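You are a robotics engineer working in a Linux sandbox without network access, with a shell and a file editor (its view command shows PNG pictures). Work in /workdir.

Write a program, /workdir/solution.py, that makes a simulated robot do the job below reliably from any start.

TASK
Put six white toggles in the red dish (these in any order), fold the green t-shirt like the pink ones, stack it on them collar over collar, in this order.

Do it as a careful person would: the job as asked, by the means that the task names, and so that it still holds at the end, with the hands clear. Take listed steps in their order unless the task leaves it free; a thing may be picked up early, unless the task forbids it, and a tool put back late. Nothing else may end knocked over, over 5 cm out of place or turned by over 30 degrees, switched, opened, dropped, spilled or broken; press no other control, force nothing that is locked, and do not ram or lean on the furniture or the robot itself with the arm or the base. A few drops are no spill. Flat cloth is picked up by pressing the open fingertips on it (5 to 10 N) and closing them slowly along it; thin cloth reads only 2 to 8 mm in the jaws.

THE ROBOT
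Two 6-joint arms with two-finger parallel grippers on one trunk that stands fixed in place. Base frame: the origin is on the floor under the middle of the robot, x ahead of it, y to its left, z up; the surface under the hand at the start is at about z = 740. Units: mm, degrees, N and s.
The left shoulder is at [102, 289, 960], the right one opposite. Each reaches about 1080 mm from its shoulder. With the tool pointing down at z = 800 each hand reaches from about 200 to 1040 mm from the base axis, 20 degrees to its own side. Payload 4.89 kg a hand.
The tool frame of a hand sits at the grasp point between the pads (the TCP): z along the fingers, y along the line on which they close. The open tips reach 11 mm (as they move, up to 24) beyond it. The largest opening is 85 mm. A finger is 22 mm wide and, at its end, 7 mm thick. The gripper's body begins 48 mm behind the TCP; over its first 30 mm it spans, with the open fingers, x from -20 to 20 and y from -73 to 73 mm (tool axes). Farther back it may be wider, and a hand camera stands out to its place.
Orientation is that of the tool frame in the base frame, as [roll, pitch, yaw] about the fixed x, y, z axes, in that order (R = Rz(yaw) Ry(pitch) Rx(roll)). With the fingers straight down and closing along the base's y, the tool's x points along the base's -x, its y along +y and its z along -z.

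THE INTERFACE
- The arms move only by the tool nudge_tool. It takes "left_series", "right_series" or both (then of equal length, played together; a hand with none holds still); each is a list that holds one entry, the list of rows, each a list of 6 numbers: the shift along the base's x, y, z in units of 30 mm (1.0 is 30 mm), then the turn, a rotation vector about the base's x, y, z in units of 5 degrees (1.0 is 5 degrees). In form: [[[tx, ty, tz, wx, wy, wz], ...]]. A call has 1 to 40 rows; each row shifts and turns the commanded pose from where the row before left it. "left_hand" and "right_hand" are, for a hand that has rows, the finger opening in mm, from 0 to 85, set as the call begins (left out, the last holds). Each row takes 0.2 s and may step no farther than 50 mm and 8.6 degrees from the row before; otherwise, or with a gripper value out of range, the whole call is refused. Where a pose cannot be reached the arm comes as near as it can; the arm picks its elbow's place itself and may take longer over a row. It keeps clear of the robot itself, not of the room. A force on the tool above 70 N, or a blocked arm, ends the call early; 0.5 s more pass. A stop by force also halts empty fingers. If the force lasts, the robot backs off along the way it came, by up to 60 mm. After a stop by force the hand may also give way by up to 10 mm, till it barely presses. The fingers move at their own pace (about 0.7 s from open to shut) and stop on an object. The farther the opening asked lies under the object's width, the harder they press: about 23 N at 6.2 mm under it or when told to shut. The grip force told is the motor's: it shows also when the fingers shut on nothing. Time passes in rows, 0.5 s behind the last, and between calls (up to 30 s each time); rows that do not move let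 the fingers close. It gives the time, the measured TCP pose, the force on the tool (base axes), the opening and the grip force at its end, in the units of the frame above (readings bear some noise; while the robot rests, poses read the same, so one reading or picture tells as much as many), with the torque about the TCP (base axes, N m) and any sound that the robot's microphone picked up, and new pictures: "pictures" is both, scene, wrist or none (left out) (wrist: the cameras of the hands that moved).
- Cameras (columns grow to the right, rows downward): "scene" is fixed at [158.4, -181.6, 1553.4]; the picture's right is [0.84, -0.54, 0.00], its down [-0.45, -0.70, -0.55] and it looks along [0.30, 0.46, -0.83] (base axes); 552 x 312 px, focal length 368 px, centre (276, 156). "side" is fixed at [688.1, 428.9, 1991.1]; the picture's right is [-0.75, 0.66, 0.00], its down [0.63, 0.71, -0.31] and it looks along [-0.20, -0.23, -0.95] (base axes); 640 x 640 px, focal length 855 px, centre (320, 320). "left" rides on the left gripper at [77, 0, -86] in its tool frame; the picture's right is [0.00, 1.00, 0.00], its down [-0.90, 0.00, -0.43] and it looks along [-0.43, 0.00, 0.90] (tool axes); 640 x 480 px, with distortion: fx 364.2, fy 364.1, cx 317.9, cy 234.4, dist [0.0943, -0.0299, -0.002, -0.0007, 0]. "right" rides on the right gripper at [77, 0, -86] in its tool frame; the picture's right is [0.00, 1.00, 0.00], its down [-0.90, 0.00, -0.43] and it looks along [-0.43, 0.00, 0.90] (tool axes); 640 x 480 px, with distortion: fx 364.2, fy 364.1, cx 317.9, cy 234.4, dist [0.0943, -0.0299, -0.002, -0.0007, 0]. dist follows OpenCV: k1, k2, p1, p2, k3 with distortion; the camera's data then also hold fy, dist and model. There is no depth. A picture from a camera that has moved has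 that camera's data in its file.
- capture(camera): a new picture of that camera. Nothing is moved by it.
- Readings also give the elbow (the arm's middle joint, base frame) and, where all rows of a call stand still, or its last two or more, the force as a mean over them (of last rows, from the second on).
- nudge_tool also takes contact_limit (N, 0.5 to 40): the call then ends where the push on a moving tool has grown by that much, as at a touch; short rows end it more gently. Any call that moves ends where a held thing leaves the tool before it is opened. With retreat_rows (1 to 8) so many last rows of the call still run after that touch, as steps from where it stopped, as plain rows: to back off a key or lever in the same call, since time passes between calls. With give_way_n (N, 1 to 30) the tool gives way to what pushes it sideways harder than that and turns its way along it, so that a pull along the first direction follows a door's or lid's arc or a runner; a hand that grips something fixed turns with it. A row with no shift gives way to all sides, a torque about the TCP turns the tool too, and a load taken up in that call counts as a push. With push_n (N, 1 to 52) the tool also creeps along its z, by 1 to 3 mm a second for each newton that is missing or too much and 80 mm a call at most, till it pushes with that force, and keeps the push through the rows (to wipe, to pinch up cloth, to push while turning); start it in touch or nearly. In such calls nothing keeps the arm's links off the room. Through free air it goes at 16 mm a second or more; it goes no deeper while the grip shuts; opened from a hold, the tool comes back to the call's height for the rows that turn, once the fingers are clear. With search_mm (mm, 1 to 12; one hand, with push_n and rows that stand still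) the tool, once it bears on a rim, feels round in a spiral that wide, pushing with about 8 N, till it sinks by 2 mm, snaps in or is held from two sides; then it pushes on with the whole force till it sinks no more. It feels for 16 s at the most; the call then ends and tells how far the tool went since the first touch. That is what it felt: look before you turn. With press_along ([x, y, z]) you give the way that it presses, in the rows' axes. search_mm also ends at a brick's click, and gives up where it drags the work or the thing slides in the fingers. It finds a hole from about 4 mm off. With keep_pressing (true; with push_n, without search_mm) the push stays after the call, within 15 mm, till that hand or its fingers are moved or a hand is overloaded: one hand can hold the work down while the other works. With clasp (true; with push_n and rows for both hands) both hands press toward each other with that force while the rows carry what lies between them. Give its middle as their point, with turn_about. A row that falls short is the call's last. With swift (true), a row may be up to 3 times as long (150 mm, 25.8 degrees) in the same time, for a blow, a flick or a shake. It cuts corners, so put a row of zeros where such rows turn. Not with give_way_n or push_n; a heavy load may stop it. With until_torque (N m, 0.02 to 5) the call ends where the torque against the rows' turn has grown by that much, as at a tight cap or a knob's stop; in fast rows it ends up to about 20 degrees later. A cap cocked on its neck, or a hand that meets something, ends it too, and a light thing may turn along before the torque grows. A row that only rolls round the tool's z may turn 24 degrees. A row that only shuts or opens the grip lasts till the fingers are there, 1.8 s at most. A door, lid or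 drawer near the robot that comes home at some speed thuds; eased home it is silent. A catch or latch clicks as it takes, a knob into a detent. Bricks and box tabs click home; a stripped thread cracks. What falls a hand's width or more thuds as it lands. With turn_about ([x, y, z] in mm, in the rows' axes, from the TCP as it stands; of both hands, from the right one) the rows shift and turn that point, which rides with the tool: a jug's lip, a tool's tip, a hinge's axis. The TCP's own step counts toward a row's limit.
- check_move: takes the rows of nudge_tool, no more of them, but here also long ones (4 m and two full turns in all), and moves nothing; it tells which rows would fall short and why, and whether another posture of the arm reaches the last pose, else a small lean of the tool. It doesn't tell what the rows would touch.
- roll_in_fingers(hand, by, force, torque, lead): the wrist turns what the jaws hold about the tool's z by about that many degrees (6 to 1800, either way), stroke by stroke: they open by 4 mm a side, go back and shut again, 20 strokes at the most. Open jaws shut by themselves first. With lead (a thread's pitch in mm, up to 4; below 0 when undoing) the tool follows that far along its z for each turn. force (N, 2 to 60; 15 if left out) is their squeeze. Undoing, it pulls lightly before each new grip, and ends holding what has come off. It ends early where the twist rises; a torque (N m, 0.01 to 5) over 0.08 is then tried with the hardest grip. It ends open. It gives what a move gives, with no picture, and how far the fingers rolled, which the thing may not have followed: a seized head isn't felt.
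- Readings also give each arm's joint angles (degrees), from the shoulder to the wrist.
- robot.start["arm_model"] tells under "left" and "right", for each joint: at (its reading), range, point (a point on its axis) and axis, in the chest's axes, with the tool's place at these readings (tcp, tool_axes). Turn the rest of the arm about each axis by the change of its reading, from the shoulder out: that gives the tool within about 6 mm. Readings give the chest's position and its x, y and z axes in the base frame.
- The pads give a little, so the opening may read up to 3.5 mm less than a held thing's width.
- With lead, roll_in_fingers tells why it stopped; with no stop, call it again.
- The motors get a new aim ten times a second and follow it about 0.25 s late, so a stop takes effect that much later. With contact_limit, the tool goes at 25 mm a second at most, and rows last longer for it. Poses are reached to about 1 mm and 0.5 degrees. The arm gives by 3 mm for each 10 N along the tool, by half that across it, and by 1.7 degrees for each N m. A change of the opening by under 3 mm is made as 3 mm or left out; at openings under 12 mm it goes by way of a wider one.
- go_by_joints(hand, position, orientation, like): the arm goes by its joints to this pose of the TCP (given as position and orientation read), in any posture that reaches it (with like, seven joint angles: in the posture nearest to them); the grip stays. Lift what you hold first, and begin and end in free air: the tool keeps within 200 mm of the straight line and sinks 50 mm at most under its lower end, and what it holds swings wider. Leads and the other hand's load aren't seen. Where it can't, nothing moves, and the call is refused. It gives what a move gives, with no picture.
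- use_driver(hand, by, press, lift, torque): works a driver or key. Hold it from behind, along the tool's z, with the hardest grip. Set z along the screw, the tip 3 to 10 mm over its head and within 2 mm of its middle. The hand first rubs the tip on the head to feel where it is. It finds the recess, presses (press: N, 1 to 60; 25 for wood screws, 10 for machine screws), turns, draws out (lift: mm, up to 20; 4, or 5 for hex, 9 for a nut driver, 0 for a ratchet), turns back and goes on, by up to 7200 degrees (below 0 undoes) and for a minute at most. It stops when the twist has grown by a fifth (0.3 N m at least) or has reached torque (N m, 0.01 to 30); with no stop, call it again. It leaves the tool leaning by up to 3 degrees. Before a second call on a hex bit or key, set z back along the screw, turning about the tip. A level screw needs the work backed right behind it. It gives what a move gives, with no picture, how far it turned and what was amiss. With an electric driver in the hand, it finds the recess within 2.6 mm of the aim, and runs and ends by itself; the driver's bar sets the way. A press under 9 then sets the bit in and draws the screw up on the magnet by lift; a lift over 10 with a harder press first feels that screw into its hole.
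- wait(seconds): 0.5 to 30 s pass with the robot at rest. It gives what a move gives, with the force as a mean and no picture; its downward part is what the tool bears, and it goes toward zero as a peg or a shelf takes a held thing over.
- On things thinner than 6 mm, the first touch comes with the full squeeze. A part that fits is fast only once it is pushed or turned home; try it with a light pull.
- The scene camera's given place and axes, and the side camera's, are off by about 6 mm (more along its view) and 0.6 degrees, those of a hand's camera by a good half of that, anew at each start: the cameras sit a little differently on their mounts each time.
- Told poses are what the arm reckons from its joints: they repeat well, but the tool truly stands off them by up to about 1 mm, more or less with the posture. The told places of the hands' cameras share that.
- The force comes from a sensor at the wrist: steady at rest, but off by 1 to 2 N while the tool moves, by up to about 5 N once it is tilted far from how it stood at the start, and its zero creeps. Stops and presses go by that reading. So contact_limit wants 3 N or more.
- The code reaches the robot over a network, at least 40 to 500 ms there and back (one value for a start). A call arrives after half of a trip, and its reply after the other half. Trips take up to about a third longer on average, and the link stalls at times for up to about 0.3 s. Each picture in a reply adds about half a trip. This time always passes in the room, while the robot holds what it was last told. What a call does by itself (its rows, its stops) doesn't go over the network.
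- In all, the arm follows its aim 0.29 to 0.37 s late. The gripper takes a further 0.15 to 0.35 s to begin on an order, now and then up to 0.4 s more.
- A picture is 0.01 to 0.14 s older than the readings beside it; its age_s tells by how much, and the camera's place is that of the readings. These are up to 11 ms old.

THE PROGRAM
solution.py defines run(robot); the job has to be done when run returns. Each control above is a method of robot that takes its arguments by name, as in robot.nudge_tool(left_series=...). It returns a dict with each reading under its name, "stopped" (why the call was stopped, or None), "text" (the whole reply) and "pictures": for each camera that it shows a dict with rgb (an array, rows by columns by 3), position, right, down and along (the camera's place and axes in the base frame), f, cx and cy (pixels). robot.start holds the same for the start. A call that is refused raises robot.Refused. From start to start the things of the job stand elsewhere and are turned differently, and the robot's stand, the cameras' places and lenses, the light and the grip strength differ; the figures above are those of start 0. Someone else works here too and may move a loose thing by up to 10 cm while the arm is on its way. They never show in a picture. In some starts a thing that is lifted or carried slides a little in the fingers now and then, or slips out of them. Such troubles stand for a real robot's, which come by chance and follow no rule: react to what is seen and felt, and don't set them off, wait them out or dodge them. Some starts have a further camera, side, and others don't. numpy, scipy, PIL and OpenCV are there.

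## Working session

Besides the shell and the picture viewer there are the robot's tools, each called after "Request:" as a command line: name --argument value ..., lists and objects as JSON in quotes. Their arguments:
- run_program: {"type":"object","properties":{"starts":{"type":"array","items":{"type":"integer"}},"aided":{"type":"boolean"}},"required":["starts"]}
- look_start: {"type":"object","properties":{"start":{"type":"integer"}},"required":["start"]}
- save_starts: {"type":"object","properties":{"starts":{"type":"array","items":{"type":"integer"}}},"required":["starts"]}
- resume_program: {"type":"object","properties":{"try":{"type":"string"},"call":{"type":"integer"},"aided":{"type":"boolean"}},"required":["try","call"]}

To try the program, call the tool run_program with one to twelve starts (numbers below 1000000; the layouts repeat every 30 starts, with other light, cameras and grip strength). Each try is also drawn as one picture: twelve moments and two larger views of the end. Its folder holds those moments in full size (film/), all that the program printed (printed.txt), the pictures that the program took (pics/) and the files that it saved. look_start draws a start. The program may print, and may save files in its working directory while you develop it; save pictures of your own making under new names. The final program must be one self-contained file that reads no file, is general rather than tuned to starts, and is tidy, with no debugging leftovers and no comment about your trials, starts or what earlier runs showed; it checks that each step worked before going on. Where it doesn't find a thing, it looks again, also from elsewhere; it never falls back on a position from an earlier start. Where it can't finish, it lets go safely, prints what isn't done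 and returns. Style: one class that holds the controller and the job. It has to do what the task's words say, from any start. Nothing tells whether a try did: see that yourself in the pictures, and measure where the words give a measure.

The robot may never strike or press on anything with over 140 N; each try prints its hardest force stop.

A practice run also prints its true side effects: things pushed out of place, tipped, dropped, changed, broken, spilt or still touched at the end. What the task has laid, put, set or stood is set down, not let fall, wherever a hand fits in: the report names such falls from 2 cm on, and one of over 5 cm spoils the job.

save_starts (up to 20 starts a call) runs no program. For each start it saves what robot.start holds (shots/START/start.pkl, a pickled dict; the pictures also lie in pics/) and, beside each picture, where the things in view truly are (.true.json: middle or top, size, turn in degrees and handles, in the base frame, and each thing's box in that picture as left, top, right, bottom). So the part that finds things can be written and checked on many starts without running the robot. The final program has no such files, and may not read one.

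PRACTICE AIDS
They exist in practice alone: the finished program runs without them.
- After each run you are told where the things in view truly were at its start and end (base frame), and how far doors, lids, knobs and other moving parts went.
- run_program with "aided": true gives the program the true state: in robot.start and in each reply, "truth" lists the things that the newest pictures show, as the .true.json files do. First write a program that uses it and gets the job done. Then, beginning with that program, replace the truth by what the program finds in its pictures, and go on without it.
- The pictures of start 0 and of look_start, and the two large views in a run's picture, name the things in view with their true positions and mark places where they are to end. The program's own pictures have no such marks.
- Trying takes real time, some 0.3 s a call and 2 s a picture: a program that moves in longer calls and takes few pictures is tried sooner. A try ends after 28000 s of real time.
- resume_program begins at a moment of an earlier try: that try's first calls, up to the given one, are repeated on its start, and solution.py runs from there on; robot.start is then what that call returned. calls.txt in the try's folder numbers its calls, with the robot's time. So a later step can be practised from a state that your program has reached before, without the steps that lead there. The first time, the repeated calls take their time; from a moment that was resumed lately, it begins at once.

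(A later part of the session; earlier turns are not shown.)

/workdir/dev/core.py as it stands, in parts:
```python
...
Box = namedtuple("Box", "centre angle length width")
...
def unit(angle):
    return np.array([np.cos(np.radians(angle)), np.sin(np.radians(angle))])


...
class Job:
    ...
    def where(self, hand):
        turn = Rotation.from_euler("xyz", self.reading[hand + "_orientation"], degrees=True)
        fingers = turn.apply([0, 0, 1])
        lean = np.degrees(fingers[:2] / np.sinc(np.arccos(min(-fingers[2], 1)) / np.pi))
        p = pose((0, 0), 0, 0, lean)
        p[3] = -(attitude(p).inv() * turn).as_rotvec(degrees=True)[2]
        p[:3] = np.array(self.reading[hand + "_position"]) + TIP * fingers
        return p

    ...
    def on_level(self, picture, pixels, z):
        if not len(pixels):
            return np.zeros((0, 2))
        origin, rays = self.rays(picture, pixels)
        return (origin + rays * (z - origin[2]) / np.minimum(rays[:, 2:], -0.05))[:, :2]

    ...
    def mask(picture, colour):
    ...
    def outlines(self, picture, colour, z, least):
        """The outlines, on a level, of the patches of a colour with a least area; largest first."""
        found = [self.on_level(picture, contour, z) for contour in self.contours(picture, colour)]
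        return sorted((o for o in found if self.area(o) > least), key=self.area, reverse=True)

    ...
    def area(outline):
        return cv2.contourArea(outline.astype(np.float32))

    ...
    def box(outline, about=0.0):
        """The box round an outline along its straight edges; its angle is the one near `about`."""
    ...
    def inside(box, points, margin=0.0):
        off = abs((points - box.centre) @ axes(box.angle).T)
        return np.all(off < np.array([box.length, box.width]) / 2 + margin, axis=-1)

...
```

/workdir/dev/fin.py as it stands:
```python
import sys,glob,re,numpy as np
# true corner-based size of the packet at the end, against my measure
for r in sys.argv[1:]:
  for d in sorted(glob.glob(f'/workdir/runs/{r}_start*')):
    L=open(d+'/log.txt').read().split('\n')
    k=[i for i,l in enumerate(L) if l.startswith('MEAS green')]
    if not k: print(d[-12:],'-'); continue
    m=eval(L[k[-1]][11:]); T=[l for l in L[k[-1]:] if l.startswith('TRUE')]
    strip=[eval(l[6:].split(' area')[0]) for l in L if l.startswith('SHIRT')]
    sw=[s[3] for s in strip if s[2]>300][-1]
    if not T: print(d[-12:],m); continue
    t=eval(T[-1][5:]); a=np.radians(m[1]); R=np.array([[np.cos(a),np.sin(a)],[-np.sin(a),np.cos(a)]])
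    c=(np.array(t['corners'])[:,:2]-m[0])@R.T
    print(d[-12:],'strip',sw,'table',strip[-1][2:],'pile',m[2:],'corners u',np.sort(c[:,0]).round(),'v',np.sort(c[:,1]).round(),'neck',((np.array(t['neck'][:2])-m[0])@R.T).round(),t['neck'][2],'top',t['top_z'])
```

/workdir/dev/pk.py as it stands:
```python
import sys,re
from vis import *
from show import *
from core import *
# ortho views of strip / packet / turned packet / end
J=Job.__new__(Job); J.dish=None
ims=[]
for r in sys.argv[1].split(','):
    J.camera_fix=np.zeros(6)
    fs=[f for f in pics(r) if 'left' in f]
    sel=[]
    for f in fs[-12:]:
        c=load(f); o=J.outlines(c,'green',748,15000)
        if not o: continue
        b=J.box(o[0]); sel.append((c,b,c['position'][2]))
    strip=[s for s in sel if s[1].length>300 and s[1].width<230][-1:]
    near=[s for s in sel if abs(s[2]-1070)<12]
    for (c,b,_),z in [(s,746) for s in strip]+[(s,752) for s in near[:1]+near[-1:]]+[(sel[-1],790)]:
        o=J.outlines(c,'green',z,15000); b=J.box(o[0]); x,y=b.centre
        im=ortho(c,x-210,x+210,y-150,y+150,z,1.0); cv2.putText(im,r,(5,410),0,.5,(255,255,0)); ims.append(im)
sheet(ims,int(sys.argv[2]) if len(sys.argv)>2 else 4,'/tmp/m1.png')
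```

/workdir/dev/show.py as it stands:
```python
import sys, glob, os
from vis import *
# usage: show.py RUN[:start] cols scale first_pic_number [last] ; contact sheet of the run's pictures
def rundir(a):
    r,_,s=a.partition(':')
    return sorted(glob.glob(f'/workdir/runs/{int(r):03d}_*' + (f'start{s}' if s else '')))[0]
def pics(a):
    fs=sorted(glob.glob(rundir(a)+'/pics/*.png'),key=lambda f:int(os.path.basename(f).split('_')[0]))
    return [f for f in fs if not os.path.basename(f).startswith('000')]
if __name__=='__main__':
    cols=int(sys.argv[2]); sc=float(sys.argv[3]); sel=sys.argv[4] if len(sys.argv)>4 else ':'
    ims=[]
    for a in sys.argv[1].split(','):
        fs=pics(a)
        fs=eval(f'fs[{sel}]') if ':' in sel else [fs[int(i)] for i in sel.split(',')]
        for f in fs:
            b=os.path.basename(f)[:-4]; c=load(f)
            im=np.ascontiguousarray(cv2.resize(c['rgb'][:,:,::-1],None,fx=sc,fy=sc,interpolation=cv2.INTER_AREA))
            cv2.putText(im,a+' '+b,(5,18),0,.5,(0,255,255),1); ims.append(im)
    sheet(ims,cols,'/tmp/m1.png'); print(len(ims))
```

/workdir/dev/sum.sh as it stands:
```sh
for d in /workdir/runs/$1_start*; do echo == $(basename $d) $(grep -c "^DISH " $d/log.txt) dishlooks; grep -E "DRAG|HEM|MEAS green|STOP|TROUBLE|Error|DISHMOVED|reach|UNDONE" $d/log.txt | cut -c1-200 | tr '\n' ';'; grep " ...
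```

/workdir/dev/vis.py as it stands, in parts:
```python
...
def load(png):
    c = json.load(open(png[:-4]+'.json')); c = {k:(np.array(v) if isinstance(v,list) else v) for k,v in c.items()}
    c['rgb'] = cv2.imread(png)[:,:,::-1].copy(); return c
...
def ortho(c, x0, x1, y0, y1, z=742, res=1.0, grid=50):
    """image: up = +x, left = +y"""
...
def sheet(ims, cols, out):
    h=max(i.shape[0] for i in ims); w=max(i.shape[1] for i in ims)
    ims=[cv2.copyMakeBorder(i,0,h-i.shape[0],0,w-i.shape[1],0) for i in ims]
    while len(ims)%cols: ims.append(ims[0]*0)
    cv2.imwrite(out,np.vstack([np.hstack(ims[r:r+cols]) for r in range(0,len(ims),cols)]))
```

```bash
cd /workdir/dev; sed -n 320,432p core.py
```

```text
            picture = self.look(*view, **options)
            found = self.outlines(picture, colour, z, least)
            if found:
                return found[0], picture
        raise RuntimeError(f"nothing {colour} was found")

    @staticmethod
    def fingertips(picture):
        """Pixels on the inner faces of the open fingers and on their end, or None."""
        rgb = cv2.GaussianBlur(picture["rgb"], (0, 0), 0.8).astype(int)
        dark = (np.ptp(rgb, axis=2) < 26) & (rgb.max(axis=2) < 125)
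        dark = cv2.morphologyEx(dark.astype(np.uint8), cv2.MORPH_OPEN, np.ones((5, 5)))
        inner, tops = [], []
        for first, pick in ((130, np.max), (390, np.min)):
            count, labels, stats, _ = cv2.connectedComponentsWithStats(dark[260:390, first:first + 120])
            if count < 2:
                return None
            rows, columns = np.nonzero(labels == 1 + np.argmax(stats[1:, cv2.CC_STAT_AREA]))
            inner.append((pick(columns) + first, rows.min() + 295))
            tops.append(rows.min() + 260)
        if min(tops) <= 262 or abs(tops[0] - tops[1]) > 8:
            return None
        return inner + [(inner[1][0] + 25, np.mean(tops))]

    def balance(self, picture):
        """Sets the white balance by the bright things that lie on the shirt."""
        shirt = max(self.contours(picture, "green"), key=len)
        green = self.mask(picture, "green")
        holes = cv2.erode(cv2.fillPoly(np.zeros_like(green), [shirt], 1) & (1 - green), np.ones((3, 3)))
        colours = picture["rgb"][holes > 0]
        colours = colours[colours.min(axis=1) > np.median(picture["rgb"][green > 0].max(axis=1))]
        if len(colours) > 100:
            white = np.median(colours, axis=0)
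            self.gains = np.maximum(white.min() / white, 0.7)

    def calibrate(self, first, second):
        """Corrects the camera's place and aim by the fingertips and by toggles seen from two sides."""
        tips = [(picture, self.fingertips(picture)) for picture in (first, second)]
        tips = [(picture, pixels) for picture, pixels in tips if pixels]
        others = self.toggles(second)
        pairs = np.array([(a.pixel, b.pixel) for a in self.toggles(first) for b in others
                          if np.linalg.norm(a.centre - b.centre) < 28]).reshape(-1, 2, 2)

        def misses(fix):
            self.camera_fix = fix
            found = [fix / [5, 5, 5, 0.5, 0.5, 0.3]]
            for picture, pixels in tips:
                view = np.array([picture["right"], picture["down"], picture["along"]])
                marks = picture["tool"].apply(FINGER_MARKS - CAMERA - fix[:3]) @ view.T
                seen = self.rays(picture, pixels)[1] @ view.T
                off = marks[:, :2] / marks[:, 2:] - seen[:, :2] / seen[:, 2:]
                found.append(picture["f"] * off[[0, 1, 2], [0, 0, 1]])
            level = TABLE + TOGGLE_MIDDLE
            found.append((self.on_level(first, pairs[:, 0], level) - self.on_level(second, pairs[:, 1], level)).ravel())
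            return np.concatenate(found)

        self.camera_fix = least_squares(misses, np.zeros(6), loss="soft_l1", f_scale=2).x

    def survey(self):
        """Finds the shirt, the wall behind the table's left edge, the dish and the pile."""
        seen = [o for p in self.robot.start["pictures"].values() for o in self.outlines(p, "green", TABLE, 15000)]
        guesses = [self.box(max(seen, key=self.area)).centre] if seen else []
        guesses += [self.where(LEFT)[:2] + offset for offset in ((0, -250), (150, -350), (-50, -450))]
        outline, picture = self.find("green", TABLE, 30000, [(g - (50, 0), 520) for g in guesses])
        self.shirt = self.box(outline)
        self.balance(picture)
        self.calibrate(self.snap(), self.look(self.shirt.centre - (30, -40), 520, -90))
        for offset in ((70, 250), (150, 280), (0, 280), (100, 150)):
            picture = self.look(self.shirt.centre + offset, 520, -90, 25)
            tables = self.outlines(picture, "table", TABLE, 5000)
            if tables:
                self.wall = np.percentile(np.vstack(tables)[:, 1], 97)
            self.dish = self.dish or self.spot(picture, "red", DISH_RIM)
            self.pile = self.pile or self.spot(picture, "pink", PILE_TOP - 10)
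            if self.wall and self.dish and self.pile:
                return
        raise RuntimeError("the dish, the pile or the table's edge was not found")

    def spot(self, picture, colour, z):
        """The box of a thing of a colour, about a hand long, on the table near the shirt."""
        for box in map(self.box, self.outlines(picture, colour, z, 8000)):
            if max(box.length, box.width) < 260 and np.linalg.norm(box.centre - self.shirt.centre) < 620:
                return box
        return None

    def measure(self, box, colour, z, height, **options):
        """A thing's box, and the picture, from straight over it; it is followed if it was moved."""
        for _ in range(3):
            views = [(box.centre + (0, 20), height, -90), (box.centre - (0, 100), 560, -90, 25)]
            outline, picture = self.find(colour, z, 5000, views, **options)
            box, before = self.box(outline), box
            if np.linalg.norm(box.centre - before.centre) < 12:
                break
        return box, picture

    def see_shirt(self, height=520, z=TABLE + 3):
        views = [(self.shirt.centre - (0.1 * height, 0), height), (self.shirt.centre - (80, 0), height + 100)]
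        outline, _ = self.find("green", z, 12000, views)
        self.shirt = self.box(outline)
        return outline

    # ------------------------------------------------------------------ toggles

    def toggles(self, picture, close=False, level=TABLE):
        """The toggles that a picture shows outside the dish."""
        colour, area = ("shaded white", 1.2 * TOGGLE_AREA) if close else ("white", TOGGLE_AREA)
        colourful, found = self.mask(picture, "colourful"), []
        for contour in self.contours(picture, colour):
            middle = contour.mean(axis=0)
            around = np.clip(middle + 1.6 * (contour - middle), 0, np.array(colourful.shape[::-1]) - 1).astype(int)
            count = round(self.area(self.on_level(picture, contour, level + TOGGLE_MIDDLE)) / area + 0.05)
            if not 1 <= count <= 3 or colourful[around[:, 1], around[:, 0]].mean() < 0.6:
                continue
```

View /workdir/start0/pics/000_side.png

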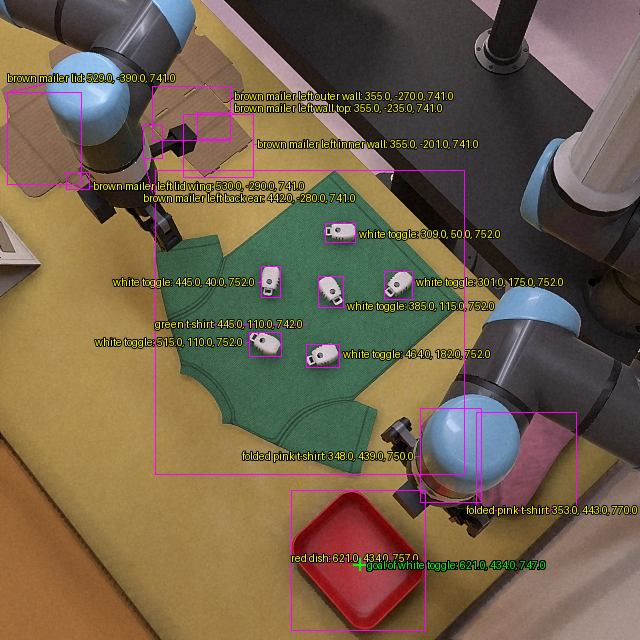

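```bash
cd /workdir/dev; sh sum.sh 021; sh sum.sh 022; python fin.py 021 022; ls /workdir/runs | tail -15; ls /workdir/runs/022_start*/ | head -30
```

```text
== 021_start65 7 dishlooks
DRAG [0.0, -0.0];MEAS green [[507.8, 455.8], -2.8, 195.8, 188.8];MEAS pink [[507.3, 452.0], -2.8, 188.0, 172.5]
w 8.1 19.2 ;774.0 774.0 773.0 823.0 
== 021_start69 16 dishlooks
DISHMOVED;DISHMOVED;DISHMOVED;DISHMOVED;DISHMOVED;DISHMOVED;DISHMOVED;DISHMOVED;DISHMOVED;DRAG [32.0, -80.0];MEAS green [[392.3, 638.5], 2.8, 195.1, 203.0];MEAS pink [[394.4, 639.3], 5.8, 188.0, 173.0]
w 6.4 24.3 ;776.0 776.0 775.0 821.0 
== 021_start73 9 dishlooks
DISHMOVED;DISHMOVED;DRAG [40.4, -99.8];MEAS green [[345.3, 592.0], 5.5, 202.9, 197.4];MEAS pink [[345.6, 591.2], 3.8, 188.8, 173.3]
w 6.0 35.5 ;774.0 774.0 772.0 817.0 
== 021_start76 7 dishlooks
DRAG [0.0, -0.0];MEAS green [[539.2, 446.5], -4.0, 196.3, 203.5];MEAS pink [[539.9, 442.6], -3.2, 186.7, 171.7]
w 7.6 15.1 ;778.0 778.0 774.0 822.0 
== 021_start78 7 dishlooks
DRAG [32.3, -79.9];MEAS green [[412.6, 634.5], -2.5, 201.1, 189.4];MEAS pink [[414.0, 636.3], -3.0, 188.9, 173.2]
w 7.5 15.0 ;772.0 772.0 772.0 823.0 
== 022_start101 7 dishlooks
DRAG [31.7, -80.1];HEM [3.5, -0.7];MEAS green [[391.1, 636.7], -2.5, 192.8, 205.7];MEAS pink [[390.4, 630.9], -3.5, 189.2, 173.8]
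w 6.1 36.7 ;778.0 776.0 815.0 815.0 
== 022_start102 9 dishlooks
DRAG [24.3, -59.9];HEM [3.0, -9.6];MEAS green [[389.1, 601.1], 2.2, 194.2, 191.3];MEAS pink [[389.8, 601.9], 3.2, 188.3, 172.8]
w 7.1 17.4 ;781.0 822.0 822.0 819.0 
== 022_start92 7 dishlooks
DRAG [0.0, -0.0];HEM [2.9, 1.5];MEAS green [[451.3, 525.5], 6.8, 191.3, 184.6];MEAS pink [[450.7, 529.3], 6.8, 187.5, 172.2]
w 6.3 27.1 ;778.0 824.0 824.0 816.0 
== 022_start93 7 dishlooks
DRAG [0.0, -0.0];HEM [3.4, -0.5];MEAS green [[451.3, 525.0], -3.8, 195.0, 200.1];MEAS pink [[451.6, 498.1], -3.0, 190.0, 174.1]
w 6.8 22.4 ;777.0 774.0 822.0 822.0 
== 022_start94 7 dishlooks
DRAG [15.8, -40.1];  281.2 3 0 {'push_n': 6.0} l [625.3, 133.5, 744.4, -89.0, -3.0, 0.2] F 5.0 w 2.3 31.7 r [619.7, 2.2, 744.7, 91.2, -3.5, 0.0] F 3.5 w 3.2 41.2 STOP stopped in row 1 (left hand): the force on the tool ;HEM [11.1, 11.0];MEAS green [[364.2, 439.8], 7.8, 189.2, 192.2];MEAS pink [[364.5, 432.4], 7.2, 189.8, 174.0]
w 9.6 31.9 ;773.0 815.0 815.0 812.0 
== 022_start97 8 dishlooks
DRAG [0.0, -0.0];HEM [4.8, 3.2];MEAS green [[473.4, 527.5], 7.8, 192.6, 196.1];MEAS pink [[478.3, 502.4], 8.0, 189.7, 174.3]
w 6.0 30.9 ;777.0 773.0 821.0 821.0 
/021_start65 strip 174.4 table [192.1, 176.4] pile [195.8, 188.8] corners u [-95. -90.  71.  74.] v [-92. -92.  80.  86.] neck [90.  6.] 782.0 top 823.0
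/021_start69 strip 182.2 table [194.6, 185.1] pile [195.1, 203.0] corners u [-90. -88.  70.  82.] v [-96. -92.  78.  98.] neck [90. 17.] 783.0 top 821.0
/021_start73 strip 177.8 table [201.5, 183.4] pile [202.9, 197.4] corners u [-100.  -95.   80.   93.] v [-88. -86.  85.  91.] neck [96. -1.] 782.0 top 817.0
/021_start76 strip 178.4 table [194.3, 185.2] pile [196.3, 203.5] corners u [-93. -91.  70.  91.] v [-92. -83.  91. 101.] neck [93. 15.] 782.0 top 822.0
/021_start78 strip 175.9 table [198.6, 177.1] pile [201.1, 189.4] corners u [-96. -85.  74.  90.] v [-86. -81.  87.  92.] neck [96.  3.] 782.0 top 823.0
022_start101 strip 179.4 table [190.9, 183.8] pile [192.8, 205.7] corners u [-92. -89.  80.  85.] v [-98. -89.  80.  87.] neck [85.  4.] 789.0 top 815.0
022_start102 strip 172.1 table [190.1, 178.0] pile [194.2, 191.3] corners u [-90. -87.  83.  83.] v [-90. -87.  84.  86.] neck [83. 13.] 788.0 top 819.0
/022_start92 strip 183.3 table [190.3, 184.3] pile [191.3, 184.6] corners u [-87. -85.  76.  82.] v [-96. -86.  91.  97.] neck [87. 13.] 790.0 top 816.0
/022_start93 strip 184.9 table [193.9, 188.7] pile [195.0, 200.1] corners u [-89. -89.  71.  82.] v [-100.  -94.   90.   96.] neck [91. 13.] 789.0 top 822.0
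/022_start94 strip 177.8 table [189.2, 181.9] pile [189.2, 192.2] corners u [-88. -88.  90.  90.] v [-95. -85.  85.  87.] neck [85.  5.] 787.0 top 812.0
/022_start97 strip 184.8 table [192.4, 189.5] pile [192.6, 196.1] corners u [-93. -85.  84.  86.] v [-99. -94.  89.  98.] neck [85.  6.] 789.0 top 821.0
019_start74
019_start76
019_start78
020_start73
021_start65
021_start69
021_start73
021_start76
021_start78
022_start101
022_start102
022_start92
022_start93
022_start94
022_start97
/workdir/runs/022_start101/:
calls.txt
film
film.png
log.txt
pics
printed.txt
solution.py

/workdir/runs/022_start102/:
calls.txt
film
film.png
log.txt
pics
printed.txt
solution.py

/workdir/runs/022_start92/:
calls.txt
film
film.png
log.txt
pics
printed.txt
solution.py

/workdir/runs/022_start93/:
calls.txt
film
```

```bash
cd /workdir/dev; python pk.py 22:101,22:102,22:92,22:94 8; ls /workdir/runs/022_start92/film; cat /workdir/runs/022_start92/printed.txt
```

```text
00_0s.png
01_21s.png
02_38s.png
03_68s.png
04_86s.png
05_106s.png
06_131s.png
07_157s.png
08_190s.png
09_241s.png
10_286s.png
11_322s.png
```

View /tmp/m1.png

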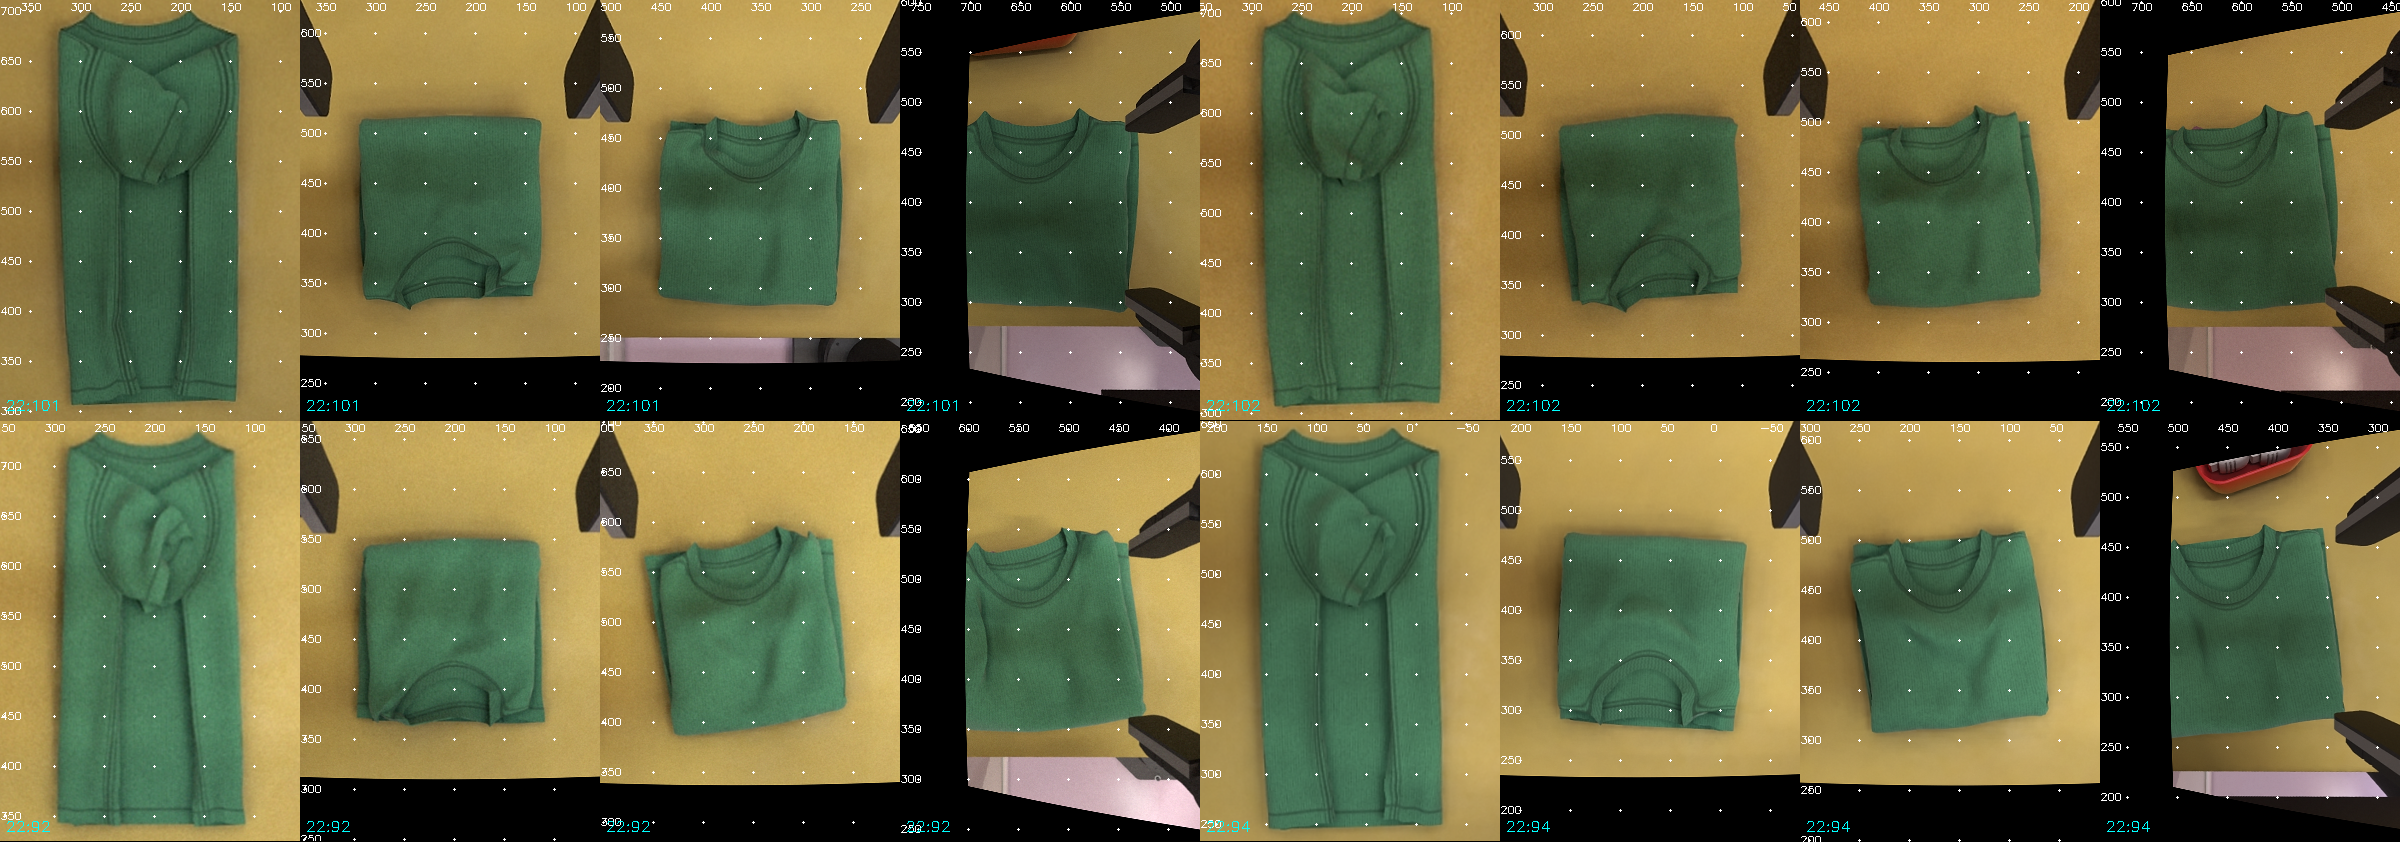

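View /workdir/runs/022_start92/film.png

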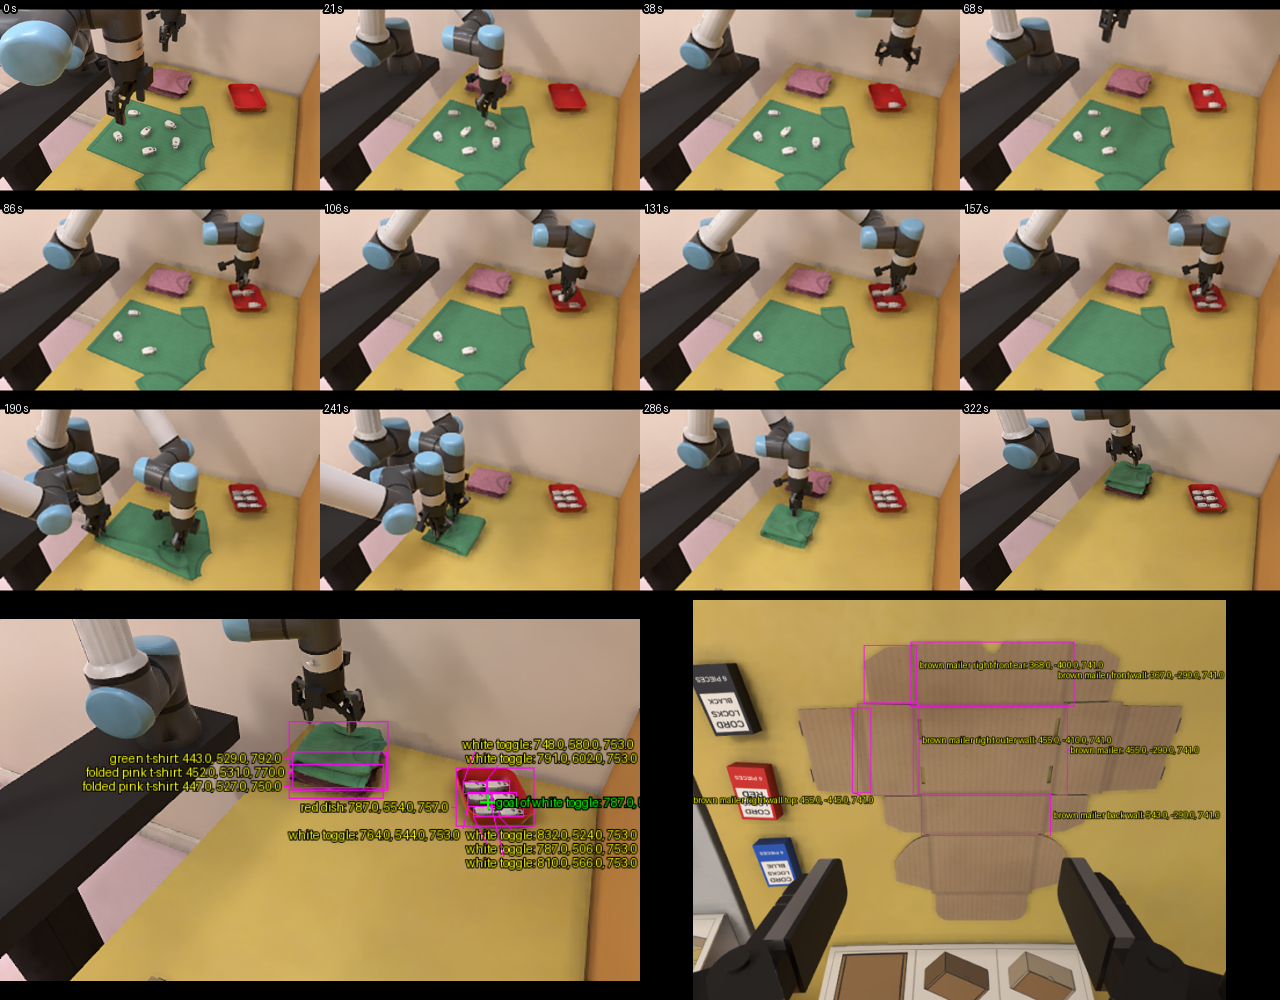

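```bash
cd /workdir/dev; cat vis.py; cat > pile.py <<'E'
import sys,re
from vis import *
from show import *
from core import *
J=Job.__new__(Job); J.dish=None; J.camera_fix=np.zeros(6)
ims=[]
for r in sys.argv[1].split(','):
    fs=[f for f in pics(r) if 'left' in f]
    for f in fs[::-1]:
        c=load(f)
        if abs(c['position'][2]-1110)>12: continue
        o=J.outlines(c,'pink',770,25000)
        o=[x for x in o if J.area(x)<40000]
        if not o: continue
        b=J.box(o[0]); x,y=b.centre
        im=ortho(c,x-130,x+130,y-130,y+130,775,1.0); cv2.putText(im,r,(5,250),0,.5,(255,255,0)); ims.append(im); break
sheet(ims,6,'/tmp/m1.png')
E
python pile.py 22:101,22:102,22:92,22:93,22:94,22:97,21:65,21:69,21:73,21:76,21:78,19:74
```

```text
import numpy as np, cv2, json, pickle, glob
def load(png):
    c = json.load(open(png[:-4]+'.json')); c = {k:(np.array(v) if isinstance(v,list) else v) for k,v in c.items()}
    c['rgb'] = cv2.imread(png)[:,:,::-1].copy(); return c
def project(c, P):
    d = np.asarray(P,float) - c['position']
    z = d @ c['along']; zz=np.where(z>1,z,np.nan); x = d @ c['right']/zz; y = d @ c['down']/zz
    if 'dist' in c:
        k1,k2,p1,p2,k3 = c['dist']; r2 = x*x+y*y
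        r2=np.where(r2<1.8,r2,np.nan)
        g = 1+k1*r2+k2*r2*r2+k3*r2**3
        x, y = x*g+2*p1*x*y+p2*(r2+2*x*x), y*g+p1*(r2+2*y*y)+2*p2*x*y
    return np.stack([c['f']*x+c['cx'], c.get('fy',c['f'])*y+c['cy']], -1)
def ray(c, uv):
    uv=np.asarray(uv,float).reshape(-1,1,2)
    K=np.array([[c['f'],0,c['cx']],[0,c.get('fy',c['f']),c['cy']],[0,0,1]])
    n=cv2.undistortPoints(uv,K,np.array(c.get('dist',np.zeros(5)),float)).reshape(-1,2)
    return n[:,:1]*c['right']+n[:,1:]*c['down']+c['along']
def hit(c, uv, z):
    d=ray(c,uv); return c['position']+d*((z-c['position'][2])/d[:,2:3])
def ortho(c, x0, x1, y0, y1, z=742, res=1.0, grid=50):
    """image: up = +x, left = +y"""
    X, Y = np.meshgrid(np.arange(x1, x0, -res), np.arange(y1, y0, -res), indexing='ij')
    uv = np.nan_to_num(project(c, np.stack([X, Y, np.full_like(X, z,dtype=float)], -1)),nan=-9).astype(np.float32)
    im = cv2.remap(c['rgb'][:,:,::-1].copy(), uv[...,0], uv[...,1], cv2.INTER_CUBIC)
    if grid:
        for x in range(int(np.ceil(x0/grid))*grid, int(x1), grid):
            cv2.putText(im, str(x), (0,int((x1-x)/res)+3), 0, .35, (255,255,255))
            for y in range(int(np.ceil(y0/grid))*grid, int(y1), grid):
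                cv2.circle(im, (int((y1-y)/res), int((x1-x)/res)), 1, (255,255,255), -1)
        for y in range(int(np.ceil(y0/grid))*grid, int(y1), grid):
            cv2.putText(im, str(y), (int((y1-y)/res)-10,10), 0, .35, (255,255,255))
    return im
def sheet(ims, cols, out):
    h=max(i.shape[0] for i in ims); w=max(i.shape[1] for i in ims)
    ims=[cv2.copyMakeBorder(i,0,h-i.shape[0],0,w-i.shape[1],0) for i in ims]
    while len(ims)%cols: ims.append(ims[0]*0)
    cv2.imwrite(out,np.vstack([np.hstack(ims[r:r+cols]) for r in range(0,len(ims),cols)]))
```

View /tmp/m1.png

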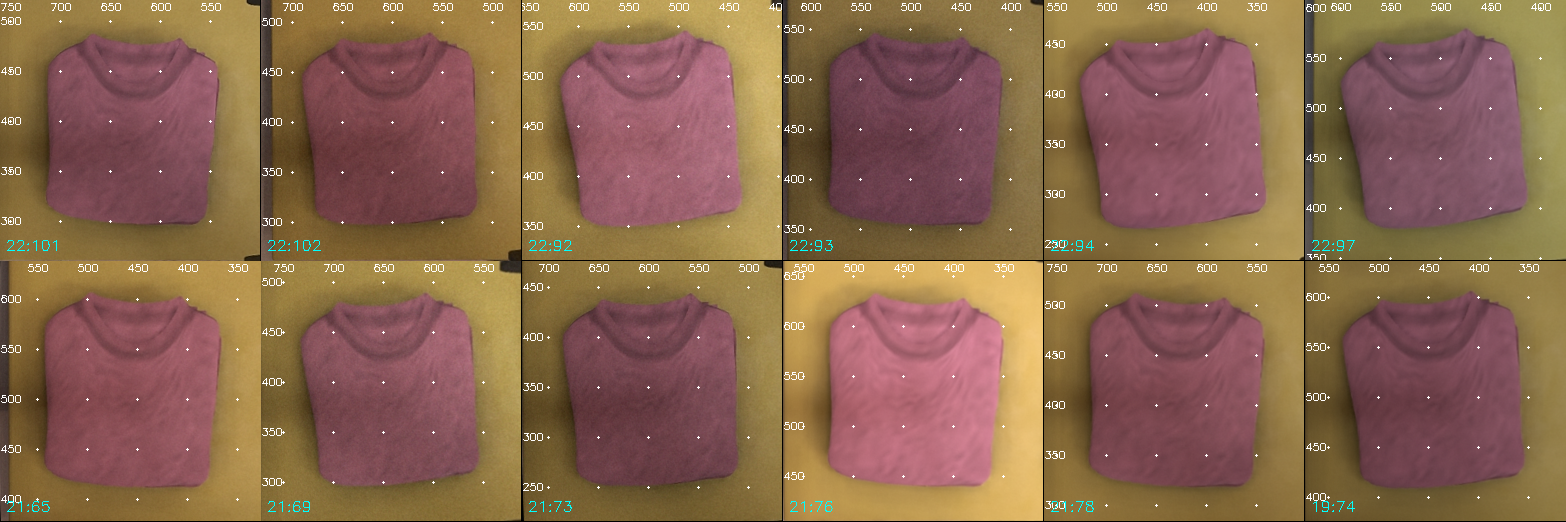

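```bash
cd /workdir/dev; cat > col.py <<'E'
import sys,re
from vis import *
from show import *
from core import *
J=Job.__new__(Job); J.dish=None; J.camera_fix=np.zeros(6)
def collar(self,picture,box,colour,z,s1=1.5,s2=5):
    grey=np.log1p(picture['rgb'].mean(axis=2))
    seams=abs(cv2.GaussianBlur(grey,(0,0),s1)-cv2.GaussianBlur(grey,(0,0),s2))
    pixels=np.argwhere(self.mask(picture,colour))
    pts=self.on_level(picture,pixels[:,::-1],z)
    v=seams[pixels[:,0],pixels[:,1]]
    return [v[self.inside(Box(box.centre+(box.length/2-50)*unit(box.angle+t),box.angle,50,100),pts)].mean() for t in (0,180)]
for d in sorted(glob.glob('/workdir/runs/01[5-9]*')+glob.glob('/workdir/runs/02*')):
    fs=sorted(glob.glob(d+'/pics/*left.png'),key=lambda f:int(os.path.basename(f).split('_')[0]))
    out=[]
    for f in fs[-14:]:
        c=load(f)
        for colour,h,z in (('pink',1110,770),('green',1070,752),('green',1110,790)):
            if abs(c['position'][2]-h)>8: continue
            o=[x for x in J.outlines(c,colour,z,25000) if J.area(x)<45000]
            if not o: continue
            b=J.box(o[0])
            if h==1110 and colour=='green' and c['position'][1]-b.centre[1]>60: continue
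            a=collar(J,c,b,colour,z); out.append(colour[0]+('P' if z==790 else '')+'%.2f'%np.log(a[0]/a[1]))
    if out: print(d[-12:],*out)
E
python col.py 2>&1 | grep -v Warn
```

```text
/015_start14 p0.93 g-1.15 g1.17 gP1.34
/016_start14 p0.96 g-1.10 g1.03 g1.44 gP0.93
/019_start60 p0.93 g-0.34 p0.93 g1.16 gP1.27
/019_start74 p0.94 g-0.52 p0.96 g0.96 gP1.00
/019_start76 p0.96 g-1.39 p0.96 g1.02 gP1.36
/019_start78 p0.94 g-1.04 p0.95 g1.01 gP1.35 gP1.31
/020_start73 p0.79
/021_start65 p0.90 g-0.93 p0.94 g0.75 gP1.02
/021_start69 p0.87 g-0.76 p0.86 g0.79 gP0.69
/021_start73 p0.81 g-0.66 p0.79 g0.82 gP0.76
/021_start76 p0.96 g-1.14 p0.96 g0.88 gP1.05
/021_start78 p0.97 g-0.86 p0.92 g0.88 gP1.04
022_start101 p0.85 g-1.26 p0.87 g1.05 gP1.18
022_start102 p0.77 g-0.97 p0.79 g1.00 gP0.90
/022_start92 p0.87 g-0.84 p0.89 g0.94 gP1.01
/022_start93 p0.89 g-0.88 p0.80 g1.16 gP1.07 gP1.07
/022_start94 p0.97 g-1.15 p0.99 g1.17 gP1.23
/022_start97 p0.94 g-1.02 p0.93 g1.28 gP1.35 gP1.34
```

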